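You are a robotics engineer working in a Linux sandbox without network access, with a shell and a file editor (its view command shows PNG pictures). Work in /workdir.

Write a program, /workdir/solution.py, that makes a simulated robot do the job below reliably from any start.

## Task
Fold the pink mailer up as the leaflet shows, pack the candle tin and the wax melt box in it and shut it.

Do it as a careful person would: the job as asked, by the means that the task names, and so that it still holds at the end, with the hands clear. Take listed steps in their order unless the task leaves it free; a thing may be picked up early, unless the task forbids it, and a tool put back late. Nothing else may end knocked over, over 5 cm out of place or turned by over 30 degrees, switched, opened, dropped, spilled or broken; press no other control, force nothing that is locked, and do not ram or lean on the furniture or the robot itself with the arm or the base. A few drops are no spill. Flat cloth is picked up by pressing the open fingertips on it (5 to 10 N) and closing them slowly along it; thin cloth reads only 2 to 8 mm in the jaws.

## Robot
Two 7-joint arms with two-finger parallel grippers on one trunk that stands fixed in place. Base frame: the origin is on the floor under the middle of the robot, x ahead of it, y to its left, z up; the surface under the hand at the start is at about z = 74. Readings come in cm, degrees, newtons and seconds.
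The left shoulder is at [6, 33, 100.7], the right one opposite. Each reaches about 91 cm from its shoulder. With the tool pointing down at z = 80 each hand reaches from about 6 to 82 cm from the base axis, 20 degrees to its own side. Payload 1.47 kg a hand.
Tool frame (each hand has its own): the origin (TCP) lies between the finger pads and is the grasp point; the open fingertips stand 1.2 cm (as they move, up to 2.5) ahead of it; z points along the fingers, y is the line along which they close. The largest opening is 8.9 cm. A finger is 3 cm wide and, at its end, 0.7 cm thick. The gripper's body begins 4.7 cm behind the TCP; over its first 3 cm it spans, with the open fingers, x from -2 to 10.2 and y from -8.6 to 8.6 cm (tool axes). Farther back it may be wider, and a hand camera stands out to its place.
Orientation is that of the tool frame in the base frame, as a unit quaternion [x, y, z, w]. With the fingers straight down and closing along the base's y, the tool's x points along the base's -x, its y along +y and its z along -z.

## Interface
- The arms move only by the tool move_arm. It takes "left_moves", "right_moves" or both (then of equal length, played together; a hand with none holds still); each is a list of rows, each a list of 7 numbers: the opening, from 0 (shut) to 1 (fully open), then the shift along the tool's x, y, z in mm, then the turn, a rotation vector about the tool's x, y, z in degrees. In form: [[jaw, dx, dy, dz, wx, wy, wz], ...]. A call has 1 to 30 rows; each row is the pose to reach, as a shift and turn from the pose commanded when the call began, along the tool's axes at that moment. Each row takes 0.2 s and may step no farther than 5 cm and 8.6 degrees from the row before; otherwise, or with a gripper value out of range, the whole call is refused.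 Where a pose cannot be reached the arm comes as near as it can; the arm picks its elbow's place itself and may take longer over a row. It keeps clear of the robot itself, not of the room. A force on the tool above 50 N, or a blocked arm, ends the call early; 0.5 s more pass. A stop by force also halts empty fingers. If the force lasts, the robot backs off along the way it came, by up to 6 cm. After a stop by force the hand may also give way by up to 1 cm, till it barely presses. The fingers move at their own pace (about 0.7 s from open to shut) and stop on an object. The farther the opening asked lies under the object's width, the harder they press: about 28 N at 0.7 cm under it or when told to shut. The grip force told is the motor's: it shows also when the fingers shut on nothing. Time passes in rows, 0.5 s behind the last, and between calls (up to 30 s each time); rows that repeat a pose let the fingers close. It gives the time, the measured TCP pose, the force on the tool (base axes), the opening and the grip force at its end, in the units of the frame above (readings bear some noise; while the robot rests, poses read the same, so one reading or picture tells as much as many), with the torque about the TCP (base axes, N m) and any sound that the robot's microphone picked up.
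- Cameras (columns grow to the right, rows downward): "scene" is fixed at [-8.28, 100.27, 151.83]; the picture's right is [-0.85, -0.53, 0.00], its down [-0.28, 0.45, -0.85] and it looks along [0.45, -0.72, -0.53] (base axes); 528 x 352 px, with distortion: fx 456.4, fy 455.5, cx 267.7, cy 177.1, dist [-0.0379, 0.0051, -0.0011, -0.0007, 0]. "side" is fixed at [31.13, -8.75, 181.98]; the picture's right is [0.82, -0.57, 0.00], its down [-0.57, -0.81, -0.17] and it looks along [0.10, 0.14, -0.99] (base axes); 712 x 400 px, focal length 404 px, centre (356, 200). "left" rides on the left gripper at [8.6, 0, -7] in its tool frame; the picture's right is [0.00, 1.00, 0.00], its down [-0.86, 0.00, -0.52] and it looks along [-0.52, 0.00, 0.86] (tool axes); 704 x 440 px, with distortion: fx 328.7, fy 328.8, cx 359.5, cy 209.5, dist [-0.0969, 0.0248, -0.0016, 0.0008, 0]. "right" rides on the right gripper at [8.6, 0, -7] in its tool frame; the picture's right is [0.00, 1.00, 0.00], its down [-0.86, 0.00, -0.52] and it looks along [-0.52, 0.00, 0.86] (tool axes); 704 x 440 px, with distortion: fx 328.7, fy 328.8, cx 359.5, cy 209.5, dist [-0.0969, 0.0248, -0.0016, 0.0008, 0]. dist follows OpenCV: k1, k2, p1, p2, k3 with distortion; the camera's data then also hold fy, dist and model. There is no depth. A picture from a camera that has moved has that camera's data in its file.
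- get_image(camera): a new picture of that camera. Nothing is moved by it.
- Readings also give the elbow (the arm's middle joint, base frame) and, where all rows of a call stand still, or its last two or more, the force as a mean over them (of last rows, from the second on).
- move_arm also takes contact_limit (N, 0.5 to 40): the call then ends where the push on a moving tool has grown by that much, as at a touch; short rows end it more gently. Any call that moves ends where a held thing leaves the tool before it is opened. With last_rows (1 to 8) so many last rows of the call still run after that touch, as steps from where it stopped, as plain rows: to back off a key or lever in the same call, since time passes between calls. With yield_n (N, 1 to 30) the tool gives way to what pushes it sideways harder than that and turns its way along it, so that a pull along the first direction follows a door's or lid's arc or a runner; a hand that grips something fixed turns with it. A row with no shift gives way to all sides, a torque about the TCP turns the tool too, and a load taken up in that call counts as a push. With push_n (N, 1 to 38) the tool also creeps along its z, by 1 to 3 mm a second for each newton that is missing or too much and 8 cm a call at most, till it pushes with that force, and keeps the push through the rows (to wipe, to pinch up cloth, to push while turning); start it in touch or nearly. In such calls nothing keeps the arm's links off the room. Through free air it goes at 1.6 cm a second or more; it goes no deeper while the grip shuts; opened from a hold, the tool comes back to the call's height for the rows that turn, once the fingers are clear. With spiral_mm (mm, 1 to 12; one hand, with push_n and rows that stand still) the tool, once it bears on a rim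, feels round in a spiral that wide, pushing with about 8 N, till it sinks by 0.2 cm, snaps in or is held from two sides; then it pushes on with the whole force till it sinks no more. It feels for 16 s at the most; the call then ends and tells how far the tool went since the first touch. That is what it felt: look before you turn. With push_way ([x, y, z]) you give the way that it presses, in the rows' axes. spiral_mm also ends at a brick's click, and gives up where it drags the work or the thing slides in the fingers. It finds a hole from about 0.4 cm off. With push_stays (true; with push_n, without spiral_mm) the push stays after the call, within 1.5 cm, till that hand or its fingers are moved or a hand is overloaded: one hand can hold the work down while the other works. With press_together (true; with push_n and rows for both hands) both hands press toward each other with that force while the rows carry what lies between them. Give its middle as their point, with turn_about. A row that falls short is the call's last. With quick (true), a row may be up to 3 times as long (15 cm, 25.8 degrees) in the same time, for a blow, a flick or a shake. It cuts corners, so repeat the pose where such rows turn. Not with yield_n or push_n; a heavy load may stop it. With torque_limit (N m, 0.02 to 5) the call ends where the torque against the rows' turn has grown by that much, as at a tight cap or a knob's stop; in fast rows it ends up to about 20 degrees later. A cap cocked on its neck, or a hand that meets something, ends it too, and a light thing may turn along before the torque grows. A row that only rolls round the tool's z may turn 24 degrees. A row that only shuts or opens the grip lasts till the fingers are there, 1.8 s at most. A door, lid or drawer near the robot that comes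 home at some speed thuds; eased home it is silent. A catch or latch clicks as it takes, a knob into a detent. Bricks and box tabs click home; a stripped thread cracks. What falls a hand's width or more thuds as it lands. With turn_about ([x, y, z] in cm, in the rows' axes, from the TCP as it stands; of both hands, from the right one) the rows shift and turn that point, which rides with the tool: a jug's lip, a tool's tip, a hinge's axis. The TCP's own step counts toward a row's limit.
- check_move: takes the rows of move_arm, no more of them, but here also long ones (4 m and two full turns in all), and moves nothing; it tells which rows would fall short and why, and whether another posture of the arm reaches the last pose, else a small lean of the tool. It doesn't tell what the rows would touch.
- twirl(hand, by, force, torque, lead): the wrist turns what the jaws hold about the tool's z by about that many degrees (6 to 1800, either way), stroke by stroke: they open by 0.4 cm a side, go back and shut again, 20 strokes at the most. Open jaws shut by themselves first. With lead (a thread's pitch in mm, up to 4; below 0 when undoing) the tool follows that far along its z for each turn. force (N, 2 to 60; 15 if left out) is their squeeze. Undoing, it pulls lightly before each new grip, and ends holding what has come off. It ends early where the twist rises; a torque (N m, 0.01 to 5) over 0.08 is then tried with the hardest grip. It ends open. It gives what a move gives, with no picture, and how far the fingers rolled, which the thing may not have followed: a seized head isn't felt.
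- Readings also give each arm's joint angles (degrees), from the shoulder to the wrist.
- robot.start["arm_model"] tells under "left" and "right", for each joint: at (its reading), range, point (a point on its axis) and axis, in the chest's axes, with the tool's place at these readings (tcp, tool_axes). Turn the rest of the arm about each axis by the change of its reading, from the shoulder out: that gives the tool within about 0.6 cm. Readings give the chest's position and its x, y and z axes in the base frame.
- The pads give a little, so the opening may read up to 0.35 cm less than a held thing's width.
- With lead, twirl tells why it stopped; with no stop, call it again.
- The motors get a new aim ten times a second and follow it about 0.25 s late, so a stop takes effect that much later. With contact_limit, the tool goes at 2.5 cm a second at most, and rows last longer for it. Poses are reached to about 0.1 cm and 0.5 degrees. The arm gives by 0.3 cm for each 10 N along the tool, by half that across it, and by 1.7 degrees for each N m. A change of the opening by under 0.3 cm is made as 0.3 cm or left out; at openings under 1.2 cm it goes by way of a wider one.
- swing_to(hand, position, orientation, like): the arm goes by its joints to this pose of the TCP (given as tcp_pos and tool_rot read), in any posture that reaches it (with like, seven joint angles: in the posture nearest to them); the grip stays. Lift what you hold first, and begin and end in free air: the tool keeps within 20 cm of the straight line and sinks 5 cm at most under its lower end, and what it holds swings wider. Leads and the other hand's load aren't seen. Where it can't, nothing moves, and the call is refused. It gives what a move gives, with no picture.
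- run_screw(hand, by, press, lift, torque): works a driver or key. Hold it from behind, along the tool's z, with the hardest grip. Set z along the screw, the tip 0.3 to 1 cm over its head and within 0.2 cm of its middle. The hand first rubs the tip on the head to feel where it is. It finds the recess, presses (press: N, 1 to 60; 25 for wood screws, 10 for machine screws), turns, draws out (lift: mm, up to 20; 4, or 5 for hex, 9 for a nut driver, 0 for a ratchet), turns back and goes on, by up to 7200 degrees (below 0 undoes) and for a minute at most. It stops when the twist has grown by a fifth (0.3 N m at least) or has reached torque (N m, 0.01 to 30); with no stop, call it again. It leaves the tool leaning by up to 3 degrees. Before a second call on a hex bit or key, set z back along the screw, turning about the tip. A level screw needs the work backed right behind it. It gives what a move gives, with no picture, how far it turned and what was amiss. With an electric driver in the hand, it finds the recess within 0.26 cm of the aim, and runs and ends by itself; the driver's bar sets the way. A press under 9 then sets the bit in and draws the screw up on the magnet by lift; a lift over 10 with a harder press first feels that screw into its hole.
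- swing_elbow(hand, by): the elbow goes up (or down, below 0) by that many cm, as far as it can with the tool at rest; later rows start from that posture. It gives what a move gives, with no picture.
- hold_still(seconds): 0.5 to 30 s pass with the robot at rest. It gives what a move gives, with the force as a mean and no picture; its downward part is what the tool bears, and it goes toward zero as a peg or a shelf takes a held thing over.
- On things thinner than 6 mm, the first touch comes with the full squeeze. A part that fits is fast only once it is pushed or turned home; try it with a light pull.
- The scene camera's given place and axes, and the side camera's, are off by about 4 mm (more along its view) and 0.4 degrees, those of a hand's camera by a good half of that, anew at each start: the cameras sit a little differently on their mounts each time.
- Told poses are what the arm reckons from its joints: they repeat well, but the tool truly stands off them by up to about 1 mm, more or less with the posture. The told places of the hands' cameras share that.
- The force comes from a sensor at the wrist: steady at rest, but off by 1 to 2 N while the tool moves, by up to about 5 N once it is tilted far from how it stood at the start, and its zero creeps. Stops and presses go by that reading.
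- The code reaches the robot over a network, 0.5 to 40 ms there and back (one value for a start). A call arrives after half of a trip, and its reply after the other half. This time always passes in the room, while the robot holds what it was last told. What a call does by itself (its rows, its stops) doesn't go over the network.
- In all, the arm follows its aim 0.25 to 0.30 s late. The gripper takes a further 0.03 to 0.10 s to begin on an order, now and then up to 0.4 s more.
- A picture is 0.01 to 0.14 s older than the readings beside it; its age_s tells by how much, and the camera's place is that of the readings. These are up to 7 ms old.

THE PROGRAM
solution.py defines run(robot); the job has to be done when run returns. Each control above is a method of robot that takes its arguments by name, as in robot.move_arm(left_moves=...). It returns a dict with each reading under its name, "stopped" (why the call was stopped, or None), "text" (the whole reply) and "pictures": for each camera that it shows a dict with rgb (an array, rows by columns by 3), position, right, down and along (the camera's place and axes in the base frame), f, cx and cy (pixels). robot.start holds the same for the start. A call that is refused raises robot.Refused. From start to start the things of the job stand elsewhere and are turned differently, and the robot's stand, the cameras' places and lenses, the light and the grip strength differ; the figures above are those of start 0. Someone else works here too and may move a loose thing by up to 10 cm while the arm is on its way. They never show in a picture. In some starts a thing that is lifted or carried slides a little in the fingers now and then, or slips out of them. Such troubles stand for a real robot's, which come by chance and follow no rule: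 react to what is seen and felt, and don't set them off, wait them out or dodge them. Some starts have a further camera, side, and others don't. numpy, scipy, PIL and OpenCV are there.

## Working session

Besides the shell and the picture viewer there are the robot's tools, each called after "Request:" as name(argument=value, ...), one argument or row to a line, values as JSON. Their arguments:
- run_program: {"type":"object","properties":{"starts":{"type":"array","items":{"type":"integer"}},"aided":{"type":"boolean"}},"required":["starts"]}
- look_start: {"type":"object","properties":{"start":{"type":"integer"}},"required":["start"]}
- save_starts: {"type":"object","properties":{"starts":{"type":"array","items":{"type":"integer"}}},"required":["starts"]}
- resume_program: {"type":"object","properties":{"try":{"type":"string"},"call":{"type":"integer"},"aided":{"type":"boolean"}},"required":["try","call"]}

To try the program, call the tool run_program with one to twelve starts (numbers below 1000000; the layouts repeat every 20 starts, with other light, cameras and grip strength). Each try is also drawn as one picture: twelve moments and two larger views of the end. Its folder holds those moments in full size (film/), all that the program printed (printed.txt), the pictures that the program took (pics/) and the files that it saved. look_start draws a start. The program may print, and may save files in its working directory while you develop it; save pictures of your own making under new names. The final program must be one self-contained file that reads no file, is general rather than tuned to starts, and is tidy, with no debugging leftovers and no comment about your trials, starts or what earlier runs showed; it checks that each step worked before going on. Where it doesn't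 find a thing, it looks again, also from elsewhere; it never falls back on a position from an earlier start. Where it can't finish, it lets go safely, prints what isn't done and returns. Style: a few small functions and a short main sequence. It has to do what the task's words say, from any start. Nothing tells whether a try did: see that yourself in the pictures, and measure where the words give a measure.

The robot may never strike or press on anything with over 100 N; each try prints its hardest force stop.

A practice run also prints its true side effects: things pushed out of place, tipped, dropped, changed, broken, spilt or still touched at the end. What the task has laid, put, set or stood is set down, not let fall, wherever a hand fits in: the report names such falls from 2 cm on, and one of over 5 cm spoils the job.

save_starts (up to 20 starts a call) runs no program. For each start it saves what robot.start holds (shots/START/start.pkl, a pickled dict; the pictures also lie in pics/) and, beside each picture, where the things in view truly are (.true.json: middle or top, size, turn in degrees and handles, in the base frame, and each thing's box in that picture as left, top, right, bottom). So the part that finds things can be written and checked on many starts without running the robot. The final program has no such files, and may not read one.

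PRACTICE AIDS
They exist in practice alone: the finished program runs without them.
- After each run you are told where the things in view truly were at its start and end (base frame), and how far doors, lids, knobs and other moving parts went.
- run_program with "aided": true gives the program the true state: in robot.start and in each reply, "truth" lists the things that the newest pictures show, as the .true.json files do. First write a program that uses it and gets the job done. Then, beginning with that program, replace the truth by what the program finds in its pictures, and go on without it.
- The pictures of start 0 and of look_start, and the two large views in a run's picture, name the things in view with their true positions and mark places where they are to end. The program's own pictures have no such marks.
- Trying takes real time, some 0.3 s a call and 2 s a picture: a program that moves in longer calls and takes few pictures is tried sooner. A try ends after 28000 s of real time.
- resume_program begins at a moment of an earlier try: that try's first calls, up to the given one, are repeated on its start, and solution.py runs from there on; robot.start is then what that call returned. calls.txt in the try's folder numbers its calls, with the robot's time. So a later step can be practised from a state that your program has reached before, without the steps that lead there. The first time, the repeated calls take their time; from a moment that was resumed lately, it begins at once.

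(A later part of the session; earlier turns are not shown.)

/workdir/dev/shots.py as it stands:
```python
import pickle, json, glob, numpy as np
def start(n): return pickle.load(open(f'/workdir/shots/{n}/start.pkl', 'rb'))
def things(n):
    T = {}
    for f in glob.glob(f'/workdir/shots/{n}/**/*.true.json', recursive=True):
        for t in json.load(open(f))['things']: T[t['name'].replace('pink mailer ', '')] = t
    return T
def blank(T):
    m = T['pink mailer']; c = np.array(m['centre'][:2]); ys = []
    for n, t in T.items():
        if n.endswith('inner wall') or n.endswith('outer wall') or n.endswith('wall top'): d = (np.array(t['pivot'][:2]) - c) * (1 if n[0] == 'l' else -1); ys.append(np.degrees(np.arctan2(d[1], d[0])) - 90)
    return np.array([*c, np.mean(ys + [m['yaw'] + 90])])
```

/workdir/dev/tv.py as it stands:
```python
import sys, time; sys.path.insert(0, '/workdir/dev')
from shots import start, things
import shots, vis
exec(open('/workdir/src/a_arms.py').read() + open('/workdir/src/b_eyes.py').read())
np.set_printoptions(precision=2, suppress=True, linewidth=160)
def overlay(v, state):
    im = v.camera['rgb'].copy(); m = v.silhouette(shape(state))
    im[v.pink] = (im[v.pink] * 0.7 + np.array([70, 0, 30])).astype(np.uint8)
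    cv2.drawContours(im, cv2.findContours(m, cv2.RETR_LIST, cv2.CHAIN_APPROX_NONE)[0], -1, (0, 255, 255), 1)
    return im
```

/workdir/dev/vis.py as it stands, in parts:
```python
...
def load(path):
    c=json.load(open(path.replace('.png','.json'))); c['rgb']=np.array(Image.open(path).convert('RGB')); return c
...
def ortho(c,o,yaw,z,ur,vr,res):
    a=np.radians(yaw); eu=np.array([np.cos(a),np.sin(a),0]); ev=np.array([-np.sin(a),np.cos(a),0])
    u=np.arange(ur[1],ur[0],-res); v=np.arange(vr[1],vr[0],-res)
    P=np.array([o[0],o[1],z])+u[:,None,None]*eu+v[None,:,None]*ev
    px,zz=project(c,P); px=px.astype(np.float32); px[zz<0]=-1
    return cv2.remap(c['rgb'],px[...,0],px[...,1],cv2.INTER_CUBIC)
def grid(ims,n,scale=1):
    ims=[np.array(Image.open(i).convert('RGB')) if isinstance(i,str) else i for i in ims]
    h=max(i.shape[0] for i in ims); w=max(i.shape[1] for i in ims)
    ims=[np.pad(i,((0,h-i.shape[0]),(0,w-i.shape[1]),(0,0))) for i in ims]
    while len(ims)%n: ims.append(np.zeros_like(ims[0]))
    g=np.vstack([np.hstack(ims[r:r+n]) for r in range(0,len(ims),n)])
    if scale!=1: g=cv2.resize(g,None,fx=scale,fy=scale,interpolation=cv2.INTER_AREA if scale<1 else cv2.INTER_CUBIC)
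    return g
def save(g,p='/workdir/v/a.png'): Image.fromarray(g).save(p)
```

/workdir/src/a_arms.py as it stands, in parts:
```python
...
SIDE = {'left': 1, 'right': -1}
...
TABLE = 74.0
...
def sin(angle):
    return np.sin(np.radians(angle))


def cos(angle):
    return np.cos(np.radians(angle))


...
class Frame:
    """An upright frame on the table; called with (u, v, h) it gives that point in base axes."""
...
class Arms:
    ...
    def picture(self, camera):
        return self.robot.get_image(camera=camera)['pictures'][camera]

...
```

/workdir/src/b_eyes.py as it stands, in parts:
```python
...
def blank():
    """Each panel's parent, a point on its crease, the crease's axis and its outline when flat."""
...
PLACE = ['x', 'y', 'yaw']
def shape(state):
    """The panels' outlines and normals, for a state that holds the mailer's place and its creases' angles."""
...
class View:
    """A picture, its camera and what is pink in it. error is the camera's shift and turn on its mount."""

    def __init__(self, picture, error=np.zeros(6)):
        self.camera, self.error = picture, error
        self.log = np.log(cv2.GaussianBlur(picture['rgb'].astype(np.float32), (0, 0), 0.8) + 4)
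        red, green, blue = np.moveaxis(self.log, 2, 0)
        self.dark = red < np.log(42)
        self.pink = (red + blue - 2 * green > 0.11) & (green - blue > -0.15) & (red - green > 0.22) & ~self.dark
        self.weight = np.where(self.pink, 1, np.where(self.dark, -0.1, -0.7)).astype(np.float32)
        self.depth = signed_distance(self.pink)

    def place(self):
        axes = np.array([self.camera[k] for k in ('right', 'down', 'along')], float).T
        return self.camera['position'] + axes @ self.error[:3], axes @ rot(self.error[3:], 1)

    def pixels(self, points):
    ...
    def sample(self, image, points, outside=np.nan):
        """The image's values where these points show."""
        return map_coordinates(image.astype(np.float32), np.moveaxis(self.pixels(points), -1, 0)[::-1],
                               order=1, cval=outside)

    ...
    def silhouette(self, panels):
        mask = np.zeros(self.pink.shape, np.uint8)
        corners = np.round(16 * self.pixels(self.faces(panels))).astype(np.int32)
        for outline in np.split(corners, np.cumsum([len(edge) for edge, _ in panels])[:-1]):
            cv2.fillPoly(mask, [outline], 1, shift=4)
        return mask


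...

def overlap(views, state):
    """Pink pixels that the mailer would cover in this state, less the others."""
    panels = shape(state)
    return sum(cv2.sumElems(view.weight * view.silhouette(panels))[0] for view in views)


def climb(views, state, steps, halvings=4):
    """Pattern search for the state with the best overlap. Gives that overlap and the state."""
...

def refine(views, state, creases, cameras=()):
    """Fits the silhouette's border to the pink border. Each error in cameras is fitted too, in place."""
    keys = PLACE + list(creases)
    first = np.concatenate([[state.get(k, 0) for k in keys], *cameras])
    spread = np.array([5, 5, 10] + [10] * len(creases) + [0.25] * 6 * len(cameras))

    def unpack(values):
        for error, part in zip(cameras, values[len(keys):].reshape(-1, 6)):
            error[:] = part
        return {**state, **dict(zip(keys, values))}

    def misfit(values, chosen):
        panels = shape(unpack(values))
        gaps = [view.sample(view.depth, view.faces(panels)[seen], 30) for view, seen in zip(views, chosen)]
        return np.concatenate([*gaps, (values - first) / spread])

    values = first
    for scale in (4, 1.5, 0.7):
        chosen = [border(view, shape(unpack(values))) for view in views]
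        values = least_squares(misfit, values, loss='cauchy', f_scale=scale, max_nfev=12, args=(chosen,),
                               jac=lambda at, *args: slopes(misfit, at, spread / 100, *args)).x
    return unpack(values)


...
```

```bash
cd /workdir; cat > /tmp/g.py <<'E'
import sys; sys.path.insert(0,'/workdir/dev')
from tv import *
import pickle
ims=[]
for n in (1,3,11,15,17,18):
    P=pickle.load(open(f'/workdir/runs/054_start{n}/views.pkl','rb')); T=things(n)
    for name in ('candle tin','wax melt box'):
        c=np.array(T[name]['centre'])
        for k in (1,5):
            ims.append(vis.ortho(P[k][1],c,0,76.3,(-6,6),(-6,6),0.08))
vis.save(vis.grid(ims,8))
for n in range(20):
    T=things(n); print(n, blank(T), *[(np.array(T[k]['centre'][:2]), T[k].get('yaw')) if k in T else None for k in ('candle tin','wax melt box')])
print(things(15).keys())
E
python3 /tmp/g.py
```

```text
Traceback (most recent call last):
  File "/tmp/g.py", line 13, in <module>
    T=things(n); print(n, blank(T), *[(np.array(T[k]['centre'][:2]), T[k].get('yaw')) if k in T else None for k in ('candle tin','wax melt box')])
                          ~~~~~^^^
TypeError: blank() takes 0 positional arguments but 1 was given
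```

View /workdir/v/a.png

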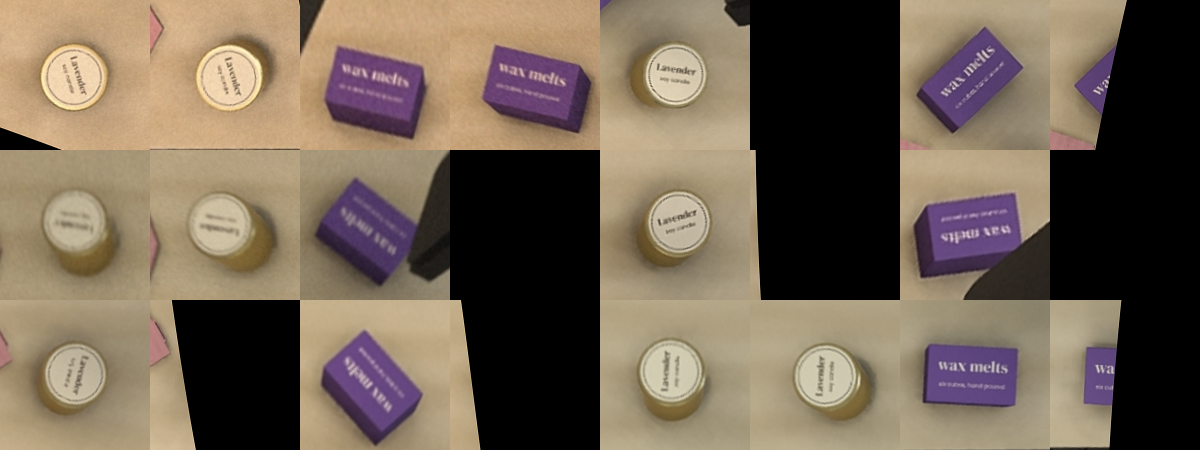

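```bash
cd /workdir; cat > /tmp/g.py <<'E'
import sys; sys.path.insert(0,'/workdir/dev')
from tv import *
import pickle
rs=np.arange(0.4,3.5,0.15); print(' '.join(f'{r:5.2f}' for r in rs))
for n in (1,3,11,15,17,18):
    P=pickle.load(open(f'/workdir/runs/054_start{n}/views.pkl','rb')); T=things(n); v=View(P[1][1])
    c=np.array([*T['candle tin']['centre'][:2],76.6]); a=np.linspace(0,360,48,endpoint=False)
    def prof(c,im): return v.sample(im,c+rs[:,None,None]*np.stack([cos(a),sin(a),0*a],-1))
    L=v.log.mean(2); Yl=v.log[...,1]-v.log[...,2]
    best=max(((np.abs(np.diff(prof(c+[dx,dy,0],L).mean(1)))[9:].sum(),dx,dy) for dx in np.arange(-.6,.6,.05) for dy in np.arange(-.6,.6,.05)))
    c=c+[*best[1:],0]
    print(n,np.round(best,2)); print(' '.join(f'{r:5.2f}' for r in np.median(prof(c,L),1)));print(' '.join(f'{r:5.2f}' for r in np.median(prof(c,Yl),1)))
for n in range(20):
    T=things(n); print(n, shots.blank(T), *[(T[k]['centre'][:2], T[k].get('yaw')) if k in T else None for k in ('candle tin','wax melt box')])
print([(k,t.get('centre')) for k,t in things(15).items() if 'now' not in t])
E
python3 /tmp/g.py
```

```text
 0.40  0.55  0.70  0.85  1.00  1.15  1.30  1.45  1.60  1.75  1.90  2.05  2.20  2.35  2.50  2.65  2.80  2.95  3.10  3.25  3.40
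1 [ 0.85 -0.15  0.15]
 5.18  5.19  5.30  5.34  5.35  5.35  5.36  5.36  5.36  5.36  5.36  5.26  5.23  5.33  5.22  4.92  4.90  4.96  4.99  5.02  5.05
 0.20  0.19  0.19  0.19  0.19  0.19  0.19  0.19  0.19  0.19  0.18  0.19  0.21  0.25  0.35  0.41  0.31  0.27  0.26  0.26  0.25
3 [0.69 0.05 0.25]
 5.17  5.12  5.22  5.27  5.28  5.28  5.28  5.28  5.29  5.30  5.27  5.19  5.16  5.12  4.84  4.71  4.81  4.84  4.85  4.88  4.89
 0.15  0.15  0.14  0.14  0.14  0.14  0.14  0.14  0.14  0.14  0.14  0.15  0.16  0.19  0.30  0.32  0.26  0.23  0.22  0.22  0.21
11 [ 0.51 -0.1  -0.2 ]
 5.06  5.09  5.08  5.10  5.12  5.14  5.17  5.17  5.17  5.16  5.14  5.08  5.03  4.93  4.79  4.74  4.76  4.82  4.84  4.85  4.86
 0.17  0.17  0.17  0.17  0.17  0.17  0.17  0.17  0.17  0.17  0.17  0.18  0.20  0.24  0.30  0.31  0.29  0.28  0.27  0.27  0.26
15 [ 0.64 -0.05  0.  ]
 5.11  5.04  5.10  5.18  5.20  5.20  5.20  5.21  5.21  5.21  5.21  5.12  5.10  5.06  4.83  4.70  4.73  4.78  4.79  4.82  4.85
 0.13  0.13  0.13  0.13  0.13  0.13  0.13  0.13  0.12  0.13  0.13  0.14  0.15  0.19  0.30  0.34  0.29  0.25  0.24  0.23  0.23
17 [ 0.7  -0.2   0.25]
 5.04  5.05  5.11  5.17  5.19  5.20  5.20  5.21  5.21  5.19  5.16  5.13  5.07  5.00  4.73  4.67  4.71  4.75  4.79  4.80  4.83
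 0.15  0.15  0.14  0.14  0.14  0.14  0.14  0.14  0.14  0.14  0.14  0.15  0.16  0.21  0.33  0.32  0.28  0.24  0.22  0.22  0.22
18 [ 0.63 -0.1   0.25]
 5.19  5.16  5.18  5.24  5.29  5.29  5.29  5.29  5.29  5.29  5.27  5.21  5.16  5.10  4.95  4.83  4.75  4.84  4.88  4.91  4.93
 0.14  0.14  0.14  0.14  0.14  0.13  0.14  0.14  0.13  0.13  0.14  0.14  0.15  0.19  0.25  0.29  0.28  0.24  0.22  0.22  0.22
0 [ 34.8   12.   -11.96] ([42.7, -19.0], -169.0) ([35.7, -30.7], -170.0)
1 [37.1  20.9  31.84] ([31.9, -3.4], -163.0) ([61.8, 5.3], -104.0)
2 [ 37.   17.2 -33.9] ([37.6, -17.4], -113.0) ([57.3, -11.2], -14.0)
3 [ 33.7   13.7  -16.81] ([28.4, -18.3], -98.0) ([37.5, -13.2], -47.0)
4 [ 39.5   19.5  -27.86] ([46.0, -11.5], 74.0) ([53.5, -22.2], -32.0)
5 [42.3  14.7  21.83] ([46.0, -13.8], 143.0) ([36.0, -8.9], 107.0)
6 [ 38.9   25.4  -38.31] ([39.2, -11.4], 171.0) ([50.3, -7.8], -5.0)
7 [34.7   5.    5.31] ([47.1, -19.7], -72.0) ([33.5, -30.1], 132.0)
8 [32.7  17.1   5.89] ([36.3, -13.2], -56.0) ([52.3, -5.0], -87.0)
9 [39.6  17.5   3.09] ([43.9, -16.3], 21.0) ([65.0, -4.6], -135.0)
10 [44.6   2.1  -4.07] ([60.6, -27.4], 86.0) ([62.7, -16.9], -20.0)
11 [36.4  23.   19.77] ([57.9, 8.4], 80.0) ([51.4, -16.0], 52.0)
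12 [36.9  20.5  12.84] ([30.8, -1.6], -97.0) ([34.6, -19.0], 8.0)
13 [37.6  18.8  15.53] ([58.3, -2.2], -8.0) ([31.1, -21.4], -34.0)
14 [41.7  26.   14.44] ([58.6, -13.1], -72.0) ([48.6, -10.5], 150.0)
15 [53.4  21.4   4.18] ([53.7, -14.2], -74.0) ([66.3, -24.4], 98.0)
16 [ 33.8   10.5  -10.36] ([31.8, -26.0], 49.0) ([43.0, -22.6], -169.0)
17 [41.7  15.8  29.61] ([46.8, -12.0], 165.0) ([61.0, -11.0], 42.0)
18 [34.2 26.  -4.8] ([46.3, 1.1], -3.0) ([31.0, -9.4], -93.0)
19 [42.1 11.2  8.1] ([33.5, -20.5], -38.0) ([53.2, -18.7], -15.0)
[('pink mailer', [53.4, 21.4, 74.1]), ('candle tin', [53.7, -14.2, 75.3]), ('inside', None), ('wax melt box', [66.3, -24.4, 75.0]), ('red pillar candle', [50.9, -39.0, 77.5]), ('grooved post', [50.2, -49.0, 80.8]), ('lantern roof', [74.9, -43.0, 76.7])]
```

```bash
cd /workdir; python3 - <<'E'
s=open('src/b_eyes.py').read()
a=s.index('def overlap('); b=s.index('def refine(')
s=s[:a]+'''def climb(score, state, steps, halvings=4):
    """Pattern search for the state with the best score. Gives that score and the state."""
    best = score(state)
    for scale in 0.5 ** np.arange(halvings):
        before = None
        while before != best:
            before = best
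            for key, step in steps.items():
                for sign in (1, -1):
                    trial = {**state, key: state.get(key, 0) + sign * scale * step}
                    value = score(trial)
                    if value > best + 3:
                        best, state = value, trial
    return best, state


def overlap(views):
    """Scores a state by the pink pixels that the mailer would cover in it, less the others."""
    def score(state):
        panels = shape(state)
        return sum(cv2.sumElems(view.weight * view.silhouette(panels))[0] for view in views)
    return score


def match(views, state):
    """The share of the mailer's silhouette that is pink."""
    masks = [(view, (view.silhouette(shape(state)) > 0) & ~view.dark) for view in views]
    return sum(view.pink[mask].sum() for view, mask in masks) / max(sum(mask.sum() for _, mask in masks), 3000)


def search(views, state):
    """Looks for the mailer all over the table."""
    score = overlap(views)
    seeds = [{**state, 'x': x, 'y': y, 'yaw': yaw}
             for x in range(28, 62, 8) for y in range(-6, 34, 8) for yaw in (-45, -15, 15, 45)]
    fits = [climb(score, seed, {'x': 4, 'y': 4, 'yaw': 10}) for seed in sorted(seeds, key=score)[-4:]]
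    return max(fits, key=lambda fit: fit[0])[1]


'''+s[b:]
s=s.replace('''        self.log = np.log(cv2.GaussianBlur(picture['rgb'].astype(np.float32), (0, 0), 0.8) + 4)
        red, green, blue = np.moveaxis(self.log, 2, 0)
        self.dark = red < np.log(42)
''','''        red, green, blue = cv2.split(np.log(cv2.GaussianBlur(picture['rgb'].astype(np.float32), (0, 0), 0.8) + 4))
        self.red, self.gold, self.purple = red, green - 2 * blue, green - blue < -0.22
        self.dark = red < np.log(42)
''').replace('"""A picture, its camera and what is pink in it.','"""A picture, its camera and its colours.')
s+='''

def table_edge(views):
    """x of the table's front edge: the strongest step from dark to light."""
    xs = np.arange(15, 50, 0.05)
    grid = np.stack(np.meshgrid(xs, np.arange(-12, 36, 1.0), [TABLE], indexing='ij'), -1)[:, :, 0]
    steps = np.hstack([view.sample(np.exp(view.red), grid + 0.15 * X) - view.sample(np.exp(view.red), grid - 0.15 * X)
                       for view in views])
    seen = np.isfinite(steps)
    return xs[np.argmax(np.where(seen, steps, 0).sum(1) / np.maximum(seen.sum(1), 20))]


def table_grid(height, step):
    return np.stack(np.meshgrid(np.arange(16, 86, step), np.arange(-48, 46, step), [TABLE + height]), -1)[:, :, 0]


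def find_tin(view, floor):
    """The tin shows as a pale disc in a golden ring."""
    ring = np.array([(cos(a), sin(a), 0) for a in range(0, 360, 20)])

    def rim(centres, inner, outer):
        centres = centres[..., None, :]
        return np.nan_to_num(view.sample(view.gold, centres + outer * ring)
                             - view.sample(view.gold, centres + inner * ring))

    def sharpness(at):
        return 3000 * np.minimum(rim(np.array([at['x'], at['y'], TABLE + floor + 2.6]), 2.3, 2.65), 0.5).mean()

    grid = table_grid(floor + 2.6, 0.35)
    grid = grid[view.sample(view.red - view.pink, grid, 0) > np.log(70)]
    scores = np.sort(rim(grid, 1.75, 2.7), 1)[:, 2]
    if scores.max(initial=0) < 0.2:
        return None
    x, y, _ = grid[scores.argmax()]
    return Frame(**climb(sharpness, {'x': x, 'y': y, 'yaw': 0}, {'x': 0.2, 'y': 0.2}, 3)[1])


def find_wax(view, floor):
    """The wax melt box shows as a purple cuboid; its frame has u along it."""
    def hull(at):
        box = Frame(**at)
        corners = np.array([box(u, v, floor + h) for u in (-3.6, 3.6) for v in (-2.3, 2.3) for h in (0, 2)])
        outline = cv2.convexHull(np.round(16 * view.pixels(corners)).astype(np.int32))
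        return cv2.fillConvexPoly(np.zeros(view.purple.shape, np.uint8), outline, 1, shift=4) > 0

    grid, weight = table_grid(floor + 1.5, 0.4), np.where(view.purple, 1, np.where(view.dark, 0, -0.7))
    share = cv2.blur(view.sample(view.purple, grid, 0), (11, 11))
    if share.max() < 0.5:
        return None
    x, y, _ = grid.reshape(-1, 3)[share.argmax()]
    fits = [climb(lambda at: weight[hull(at)].sum(), {'x': x, 'y': y, 'yaw': yaw}, {'x': 0.8, 'y': 0.8, 'yaw': 16}, 5)
            for yaw in (0, 60, 120)]
    return Frame(**max(fits, key=lambda fit: fit[0])[1])
'''
open('src/b_eyes.py','w').write(s)
E
cat > /tmp/g.py <<'E'
import sys; sys.path.insert(0,'/workdir/dev')
from tv import *
import pickle
def err(F,t,w):
    if F is None: return '      --      '
    d=f"{F.x-t['centre'][0]:5.2f},{F.y-t['centre'][1]:5.2f}"
    return d+(f",{(F.yaw-t['yaw']+90)%180-90:3.0f}" if w else '   ')
for n in (1,3,11,15,17,18):
    P=pickle.load(open(f'/workdir/runs/054_start{n}/views.pkl','rb')); T=things(n); S=start(n)
    t0=time.time(); st=search([View(p) for p in S['pictures'].values()],{}); t1=time.time()
    E={h:np.zeros(6) for h in SIDE}; V=[View(p,E[h]) for h,p in P]
    st2=climb(overlap(V),st,{'x':1,'y':1,'yaw':2})[1]; st2=refine(V,st2,[],list(E.values())); t2=time.time()
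    print(n,np.array([st[k] for k in PLACE])-shots.blank(T),np.array([st2[k] for k in PLACE])-shots.blank(T),'match',round(match(V,st2),3),'edge',table_edge(V).round(2),[table_edge([v]).round(2) for v in V],round(t1-t0,1),round(t2-t1,1))
    t0=time.time();print('  tin',' | '.join(err(find_tin(v,0),T['candle tin'],0) for v in V),round(time.time()-t0,1))
    t0=time.time();print('  wax',' | '.join(err(find_wax(v,0),T['wax melt box'],1) for v in V),round(time.time()-t0,1))
E
python3 /tmp/g.py | sed 's/np.float64//g'
```

```text
1 [-0.1  -0.4   0.66] [-0.12 -0.18  0.19] match 0.99 edge 24.9 [(23.75), (24.85), (24.9), (24.9), (24.85), (24.9)] 0.8 0.9
  tin       --       | -0.05,-0.05    |       --       |  0.00,-0.15    | 10.10,-34.75    |  0.00,-0.15    0.7
  wax  0.10,-0.00, -8 |  0.40, 0.10,  0 |       --       |       --       |  0.20,-0.50, 16 |  0.10, 0.10, -4 0.3
3 [-0.2  -0.7   1.81] [0.11 0.01 0.43] match 0.989 edge 20.0 [(35.5), (20.1), (20.0), (20.0), (20.0), (20.05)] 0.7 1.0
  tin       --       |  0.15, 0.15    |       --       |  0.10, 0.05    |  0.20, 0.50    |       --       0.5
  wax       --       |  0.10,-0.00, -1 |       --       | -0.00,-0.00,  1 |  0.10,-0.40, -9 |       --       0.2
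11 [0.1  0.   0.23] [-0.03  0.1  -0.24] match 0.991 edge 19.9 [(19.95), (28.85), (19.95), (19.85), (19.95), (19.85)] 0.7 0.6
  tin -0.20, 0.20    | -0.10,-0.05    |       --       |       --       | -21.15,-50.75    |  0.00,-0.10    0.6
  wax       --       | -0.00,-0.00,  0 |       --       | -0.10,-0.20,  0 | -0.20, 0.40,-24 |       --       0.2
15 [0.1  0.1  0.82] [0.03 0.13 0.51] match 0.986 edge 40.0 [(39.65), (40.05), (39.95), (40.1), (39.9), (40.05)] 0.7 0.9
  tin       --       |  0.15, 0.25    |       --       |  0.20, 0.15    |  3.40,-32.95    |       --       0.5
  wax       --       |  0.30, 0.10,  4 |       --       |       --       |  0.10, 0.40, 10 |       --       0.1
17 [ 0.3  -0.3   0.39] [-0.01 -0.02 -0.48] match 0.989 edge 29.85 [(28.9), (29.85), (29.75), (29.85), (29.85), (29.85)] 0.7 0.8
  tin       --       | -0.15, 0.00    |       --       | -0.05,-0.05    | -0.40,-30.55    |       --       0.5
  wax       --       |  0.10,-0.20, -2 |       --       | -0.10,-0.00,  0 | -0.20,-0.20,-14 |       --       0.2
18 [-0.2  0.  -0.2] [ 0.04  0.06 -0.21] match 0.99 edge 24.95 [(39.45), (24.9), (25.0), (24.95), (25.05), (24.95)] 0.6 0.9
  tin -0.05, 0.15    | -0.05,-0.05    |       --       |       --       |  0.05,-38.80    | -0.05,-0.15    0.4
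  wax       --       | -0.00,-0.20,  1 |       --       | -0.00,-0.15,  1 |  0.10,-0.70, -1 |       --       0.2
```

```bash
cd /workdir; cat > /tmp/g.py <<'E'
import sys; sys.path.insert(0,'/workdir/dev')
from tv import *
import pickle
ring = np.array([(cos(a), sin(a), 0) for a in range(0, 360, 20)])
def peaks(view,t):
    def rim(c, i, o):
        c = c[..., None, :]
        return np.nan_to_num(view.sample(view.gold, c + o * ring) - view.sample(view.gold, c + i * ring))
    grid = table_grid(2.6, 0.35); grid = grid[view.sample(view.red - view.pink, grid, 0) > np.log(70)]
    s=np.sort(rim(grid,1.75,2.7),1)[:,2]; d=np.linalg.norm(grid[:,:2]-t,axis=1)
    f=np.where(d>3,s,-1).argmax(); 
    return f"{s[d<1].max(initial=-1):5.2f}/{s[f]:4.2f}@{grid[f,0]:.0f},{grid[f,1]:.0f}", grid[f], s[f]
ims=[]
for n in (1,3,11,15,17,18):
    P=pickle.load(open(f'/workdir/runs/054_start{n}/views.pkl','rb')); T=things(n); o=[]
    for h,p in P:
        r=peaks(View(p),T['candle tin']['centre'][:2]); o.append(r[0])
        if r[2]>0.15: ims.append(vis.ortho(p,r[1],0,76.6,(-6,6),(-6,6),0.08))
    print(n,' | '.join(o))
for n in range(20):
    T=things(n);S=start(n);o=[]
    for h,p in S['pictures'].items():
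        r=peaks(View(p),T['candle tin']['centre'][:2]); o.append(h[:2]+r[0])
        if r[2]>0.2: ims.append(vis.ortho(p,r[1],0,76.6,(-6,6),(-6,6),0.08))
    print(n,' | '.join(o))
vis.save(vis.grid(ims[:24],8))
E
python3 /tmp/g.py
```

```text
1 -1.00/0.07@59,5 |  0.73/0.25@42,-39 |  0.00/0.02@38,41 |  0.53/0.07@40,-31 |  0.21/0.26@46,-39 |  0.54/0.03@68,20
3 -1.00/0.06@69,24 |  0.53/0.05@48,-43 | -1.00/0.03@47,29 |  0.61/0.02@24,-32 |  0.24/0.25@41,-43 | -1.00/0.02@63,18
11  0.35/0.03@57,43 |  0.46/0.07@46,-38 | -1.00/0.03@23,36 | -1.00/0.14@36,-47 |  0.26/0.39@42,-46 |  0.41/0.02@58,-0
15 -1.00/0.03@84,23 |  0.56/0.04@50,-5 | -1.00/0.03@26,24 |  0.73/0.04@51,-5 | -0.04/0.25@57,-47 | -1.00/0.06@25,33
17 -1.00/0.02@66,-2 |  0.58/0.07@74,-36 | -1.00/0.02@43,36 |  0.63/0.03@49,-33 | -0.01/0.42@52,-42 | -1.00/0.03@40,-6
18  0.31/0.04@68,17 |  0.48/0.08@35,-47 | -1.00/0.01@47,42 | -1.00/0.04@36,-1 |  0.05/0.34@47,-38 |  0.44/0.03@35,-2
0 sc 0.04/0.10@20,-8 | ri-1.00/0.04@52,-47 | le-1.00/0.03@85,-14 | si 0.48/0.07@52,-48
1 sc-0.04/0.23@42,-41 | ri-1.00/0.15@46,-39 | le-1.00/0.05@74,25 | si 0.37/0.08@47,-43
2 sc 0.40/0.03@56,-13 | ri 0.72/0.18@38,-48 | le-1.00/0.06@59,-11 | si 0.58/0.05@74,-38
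3 sc 0.47/0.03@69,33 | ri-1.00/0.04@62,-35 | le-1.00/0.04@46,27 | si 0.54/0.19@43,-48
4 sc 0.36/0.05@54,-26 | ri 0.66/0.04@46,-41 | le 0.31/0.05@54,-22 | si-0.03/0.05@47,-35
5 sc 0.46/0.03@36,-9 | ri 0.56/0.06@64,-42 | le-1.00/0.03@85,41 | si-1.00/0.03@36,-7
6 sc-0.01/0.27@70,-46 | ri 0.00/0.07@51,-38 | le 0.22/0.06@48,-7 | si 0.64/0.04@49,-7
7 sc 0.45/0.06@32,-29 | ri 0.46/0.10@73,-16 | le 0.48/0.03@38,38 | si 0.55/0.05@61,-42
8 sc-0.05/0.10@74,-29 | ri 0.00/0.07@46,-43 | le-1.00/0.05@52,-3 | si 0.47/0.09@52,-4
9 sc 0.01/0.32@42,-46 | ri 0.76/0.09@43,-47 | le 0.13/0.05@64,-2 | si 0.65/0.04@54,-46
10 sc-0.02/0.05@79,-15 | ri 0.60/0.03@63,-18 | le 0.38/0.04@64,-17 | si 0.59/0.04@60,-16
11 sc 0.37/0.04@59,42 | ri 0.55/0.07@47,-38 | le 0.32/0.02@63,41 | si 0.47/0.30@50,-17
12 sc 0.25/0.09@52,-43 | ri-1.00/0.09@52,-37 | le-1.00/0.02@76,-14 | si 0.32/0.06@50,-46
13 sc 0.22/0.07@46,-42 | ri 0.46/0.08@46,-43 | le 0.43/0.02@69,5 | si 0.52/0.04@30,-21
14 sc 0.16/0.13@46,-47 | ri 0.65/0.09@52,-43 | le 0.33/0.04@73,17 | si 0.40/0.04@52,-42
15 sc 0.43/0.11@66,-23 | ri 0.11/0.04@66,-42 | le 0.15/0.03@82,8 | si 0.56/0.37@67,-22
16 sc-0.02/0.07@46,-47 | ri 0.00/0.04@42,-23 | le-1.00/0.07@44,-20 | si 0.50/0.04@38,-43
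17 sc 0.09/0.29@52,-45 | ri 0.51/0.08@79,29 | le 0.29/0.07@78,-37 | si 0.01/0.06@78,-39
18 sc 0.02/0.28@43,-41 | ri 0.72/0.06@53,-39 | le-1.00/0.03@49,8 | si 0.57/0.07@38,-43
19 sc 0.45/0.05@51,-41 | ri-1.00/0.04@55,-46 | le-1.00/0.07@54,-18 | si 0.51/0.04@67,-33
```

View /workdir/v/a.png

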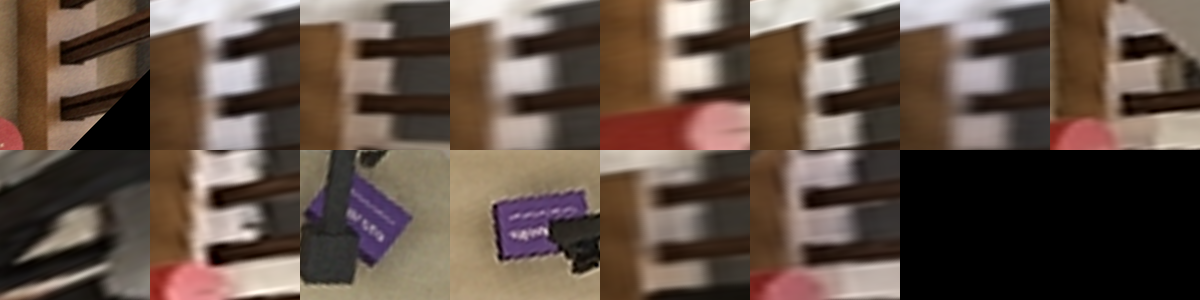

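```bash
cd /workdir; python3 - <<'E'
s=open('src/b_eyes.py').read()
s=s.replace('''        centres = centres[..., None, :]
        return np.nan_to_num(view.sample(view.gold, centres + outer * ring)
                             - view.sample(view.gold, centres + inner * ring))
''','''        steps = [view.sample(gold, centres[..., None, :] + r * ring) for r in (inner, outer)]
        return np.where(steps[1] - steps[0] < 1.3, steps[1] - steps[0], 0)
''').replace('''    ring = np.array([(cos(a), sin(a), 0) for a in range(0, 360, 20)])
''','''    ring = np.array([(cos(a), sin(a), 0) for a in range(0, 360, 20)])
    gold = np.where(view.purple | view.dark, np.nan, view.gold)
''').replace('''    grid = grid[view.sample(view.red - view.pink, grid, 0) > np.log(70)]
''','''    near = np.linalg.norm(grid - view.place()[0], axis=-1) < 58
    grid = grid[near & (view.sample(view.red - view.pink, grid, 0) > np.log(70))]
''').replace("scores.max(initial=0) < 0.2:","scores.max(initial=0) < 0.25:")
open('src/b_eyes.py','w').write(s)
E
cat > /tmp/g.py <<'E'
import sys; sys.path.insert(0,'/workdir/dev')
from tv import *
import pickle
def err(F,t,w):
    if F is None: return '--'
    d=f"{F.x-t['centre'][0]:5.2f},{F.y-t['centre'][1]:5.2f}"
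    return d+(f",{(F.yaw-t['yaw']+90)%180-90:3.0f}" if w else '')
for n in range(20):
    T=things(n); S=start(n); V=[View(S['pictures'][h]) for h in SIDE]
    if n in (1,3,11,15,17,18): V+=[View(p) for h,p in pickle.load(open(f'/workdir/runs/054_start{n}/views.pkl','rb'))]
    W=[View(p) for p in S['pictures'].values()]; st=search(W,{})
    print(n,(np.array([st[k] for k in PLACE])-shots.blank(T)).round(1),round(match(W,st),2),table_edge(W).round(1),' | '.join(err(find_tin(v,0),T['candle tin'],0) for v in V))
E
python3 /tmp/g.py | sed 's/np.float64//g'
```

```text
0 [-0.3  0.   0.7] 0.98 24.6 -- | --
1 [-0.1 -0.4  0.7] 0.98 24.7 -- | -- | -- | -0.15, 0.20 | -- |  0.30,-0.15 | -- | -0.10,-0.40
2 [ 0.  -0.2  0.2] 0.98 25.3 -- | -0.25,-0.05
3 [-0.2 -0.7  1.8] 0.97 20.1 -- | -- | -- |  0.05, 0.20 | -- |  0.15, 0.15 | -- | --
4 [-0.5  0.   0.4] 0.98 20.2 -0.45,-0.15 | -0.55, 0.25
5 [-0.3 -0.2 -0.6] 0.97 25.0 -- | -0.30,-0.05
6 [-0.4  0.1 -0.4] 0.98 24.7 -- | --
7 [-0.2 -0.5  0.9] 0.96 24.5  0.05,-0.55 | -0.15,-0.20
8 [ 0.3 -0.1  0.4] 0.97 20.4 -- | --
9 [-0.1 -0.5 -0.6] 0.97 24.8 -- | -0.25,-0.30
10 [-0.1 -0.1 -0.9] 0.97 29.6 -- | -0.35,-0.30
11 [0.1 0.  0.2] 0.98 20.0  0.20,-0.90 | -0.05,-0.10 |  0.65,-0.55 | -0.05,-0.10 | -- | -- |  0.45,-0.25 | -0.15, 0.05
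12 [0.1 0.  0.9] 0.98 24.6 -- | --
13 [-0.1 -0.3 -0.5] 0.97 20.3 -0.15, 0.05 | -0.95,-0.35
14 [-0.2 -0.5  0.6] 0.97 24.9 -- |  0.00, 0.05
15 [0.1 0.1 0.8] 0.95 40.3 -- | -- | -- |  0.10,-0.10 | -- |  0.10, 0.10 | -- | --
16 [-0.3 -0.5  0.4] 0.98 19.8 -- | --
17 [ 0.3 -0.3  0.4] 0.97 29.9  0.40, 0.20 | -0.20, 0.00 | -- | -0.05, 0.15 | -- | -0.10, 0.15 | -- | --
18 [-0.2  0.  -0.2] 0.98 24.7 -- | -0.15, 0.35 |  0.20,-0.45 |  0.05, 0.40 | -- | -- | -- | -0.30,-0.20
19 [-0.1  0.3 -0.6] 0.96 24.6 -- | --
```

```bash
cd /workdir; tail -22 runs/048_start16/solution.py | cut -c1-260; cut -c1-220 runs/048_start16/printed.txt | head -40
```

```text
    b.move(**{h: [P(be) for be in np.linspace(110, 150, 7)[1:]] + [at(F(w / 2 - 0.15, 0, z), q[1], w / 8.88) for w, z in zip(np.linspace(q[2] * 8.88, 1.3, 7), np.linspace(tip[2], 2.6, 7))] + [STAY]}); angles(b, 'D', (h,)); print(b.last[h + '_opening'], b.last[
    for n in (15, 25):
        b.move(**{h: [STAY] * 8}, push_n=n, push_way=list(q[1].T @ -Z)); angles(b, 'P', (h,)); print(F.inv(point(b, h)), b.last[h + '_opening'], b.last[h + '_grasp_force'])
    b.move(**{h: [(None, None, 0.0)] * 3}); angles(b, 'Q', (h,)); print(F.inv(point(b, h)), b.last[h + '_opening'], b.last[h + '_grasp_force'])
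def let_go(b, h):
    b.move(**{h: [(b.cmd[h][0] + 0.6 * Z, None, 0.35)] * 3}); angles(b, 'R', (h,))
def run(robot):
    b = Bot(robot); M = Frame(32, 10, 0); h = 'right'
    import re
    for yaw, j in ((270, 0.0), (270, 0.5), (180, 0.0)):
        home(b, h, M, yaw - 360, (-5, 3, 16)); b.move(right=[(None, None, j)] * 4)
        for lean in (0, -10, -22):
            out = []
            for x in (16, 18, 19, 20, 21, 22, 24):
                p0, R0 = b.cmd[h]; rows = []
                for z in (84, 72):
                    p, R, _ = at([x, 7, z], T(yaw, lean, 0), j, -1 if j else 0)
                    rows.append([j, *map(float, 10 * R0.T @ (p - p0)), *map(float, np.degrees(Rot.from_matrix(R0.T @ R).as_rotvec()))])
                t = robot.check_move(right_moves=rows)['text']; m = re.findall(r'short by ([\d.]+)', t)
                out.append(f'{x}:{m}')
                if x == 18 and lean == 0: print(t[:300])
            print(yaw, j, lean, ' '.join(out))
every row is in reach
270 0.0 0 16:['2.5'] 18:[] 19:[] 20:[] 21:[] 22:[] 24:[]
270 0.0 -10 16:['2.5'] 18:[] 19:[] 20:[] 21:[] 22:[] 24:[]
270 0.0 -22 16:['2.6'] 18:['1.5'] 19:[] 20:[] 21:[] 22:[] 24:[]
every row is in reach
270 0.5 0 16:['2.5'] 18:[] 19:[] 20:[] 21:[] 22:[] 24:[]
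270 0.5 -10 16:['2.5'] 18:['0.9'] 19:[] 20:[] 21:[] 22:[] 24:[]
270 0.5 -22 16:['2.6'] 18:['1.7'] 19:[] 20:[] 21:[] 22:[] 24:[]
every row is in reach
180 0.0 0 16:['2.5'] 18:[] 19:[] 20:[] 21:[] 22:[] 24:[]
180 0.0 -10 16:['2.7'] 18:['1.9'] 19:[] 20:[] 21:[] 22:[] 24:[]
180 0.0 -22 16:['3.0'] 18:['2.2'] 19:[] 20:[] 21:[] 22:[] 24:[]
```

```bash
cd /workdir; cat > /tmp/g.py <<'E'
import sys; sys.path.insert(0,'/workdir/dev')
from tv import *
ims=[]
for n in range(20):
    S=start(n); W=[View(p) for p in S['pictures'].values()]; e=round(table_edge(W)/5)*5
    im=vis.ortho(S['pictures']['side'],[e,0],0,74,(-2,62),(-52,48),0.36).copy()
    for u in (50.7,): im[int((62-u)/0.36),::3]=(0,255,255)
    cv2.putText(im,f'{n} e{e}',(4,14),0,0.5,(255,255,0),1); ims.append(im)
vis.save(vis.grid(ims,5))
E
python3 /tmp/g.py
```

```text
(no output)
```

View /workdir/v/a.png

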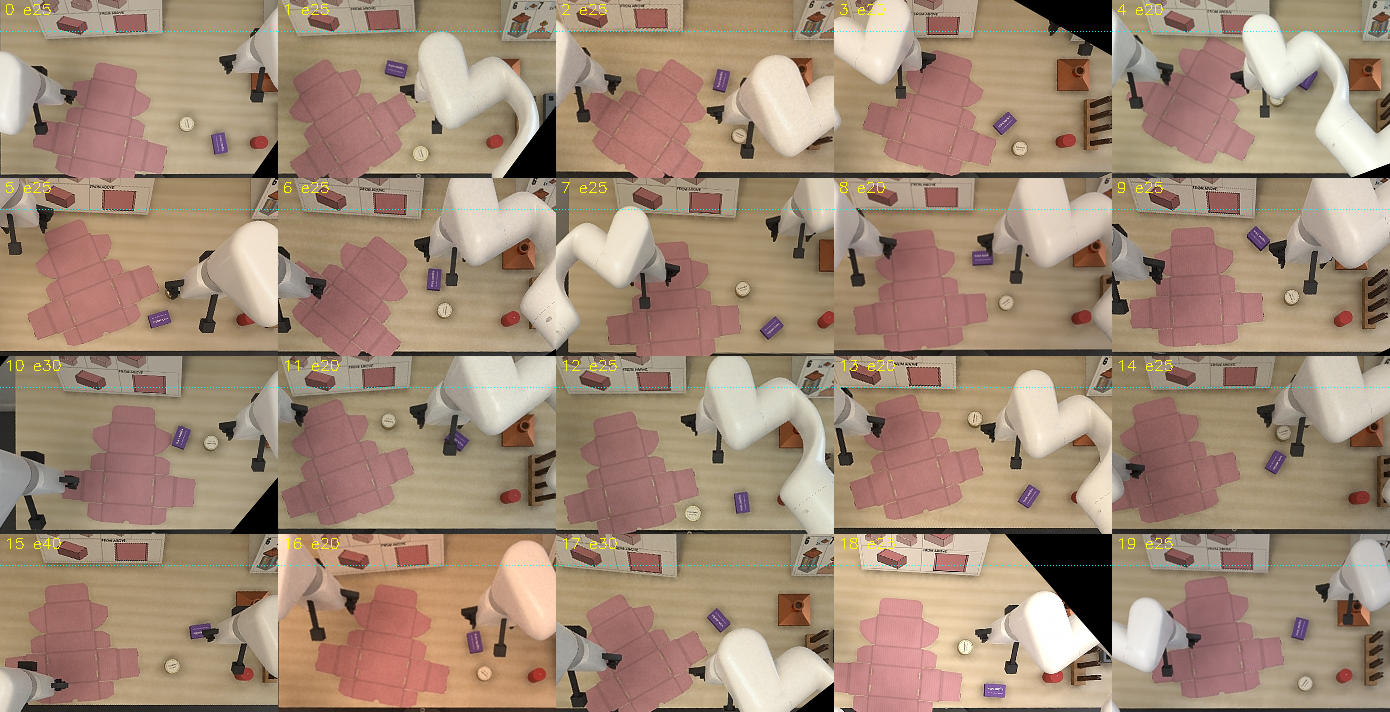

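```bash
cd /workdir; cat > /tmp/g.py <<'E'
import sys; sys.path.insert(0,'/workdir/dev')
from tv import *
ims=[]
for n in (3,4,8,11,13,16,0,1,2,5,6,7,9,12,14,18,19,10,17,15):
    S=start(n); W=[View(p) for p in S['pictures'].values()]; e=round(table_edge(W)/5)*5
    im=vis.ortho(S['pictures']['side'],[e,0],0,74,(42,55),(-14,42),0.17).copy()
    for u in (46,48,50): im[int((55-u)/0.17),::6]=(0,255,255)
    im[::4,int((42-12)/0.17)]=(255,255,0)
    cv2.putText(im,f'{n} e{e}',(4,70),0,0.5,(255,255,0),1); ims.append(im)
vis.save(vis.grid(ims,4))
E
python3 /tmp/g.py; ls runs/054_start3/film | head -20
```

```text
00_0s.png
01_0s.png
02_0s.png
03_6s.png
04_6s.png
05_6s.png
06_6s.png
07_6s.png
08_6s.png
09_9s.png
10_9s.png
11_9s.png
```

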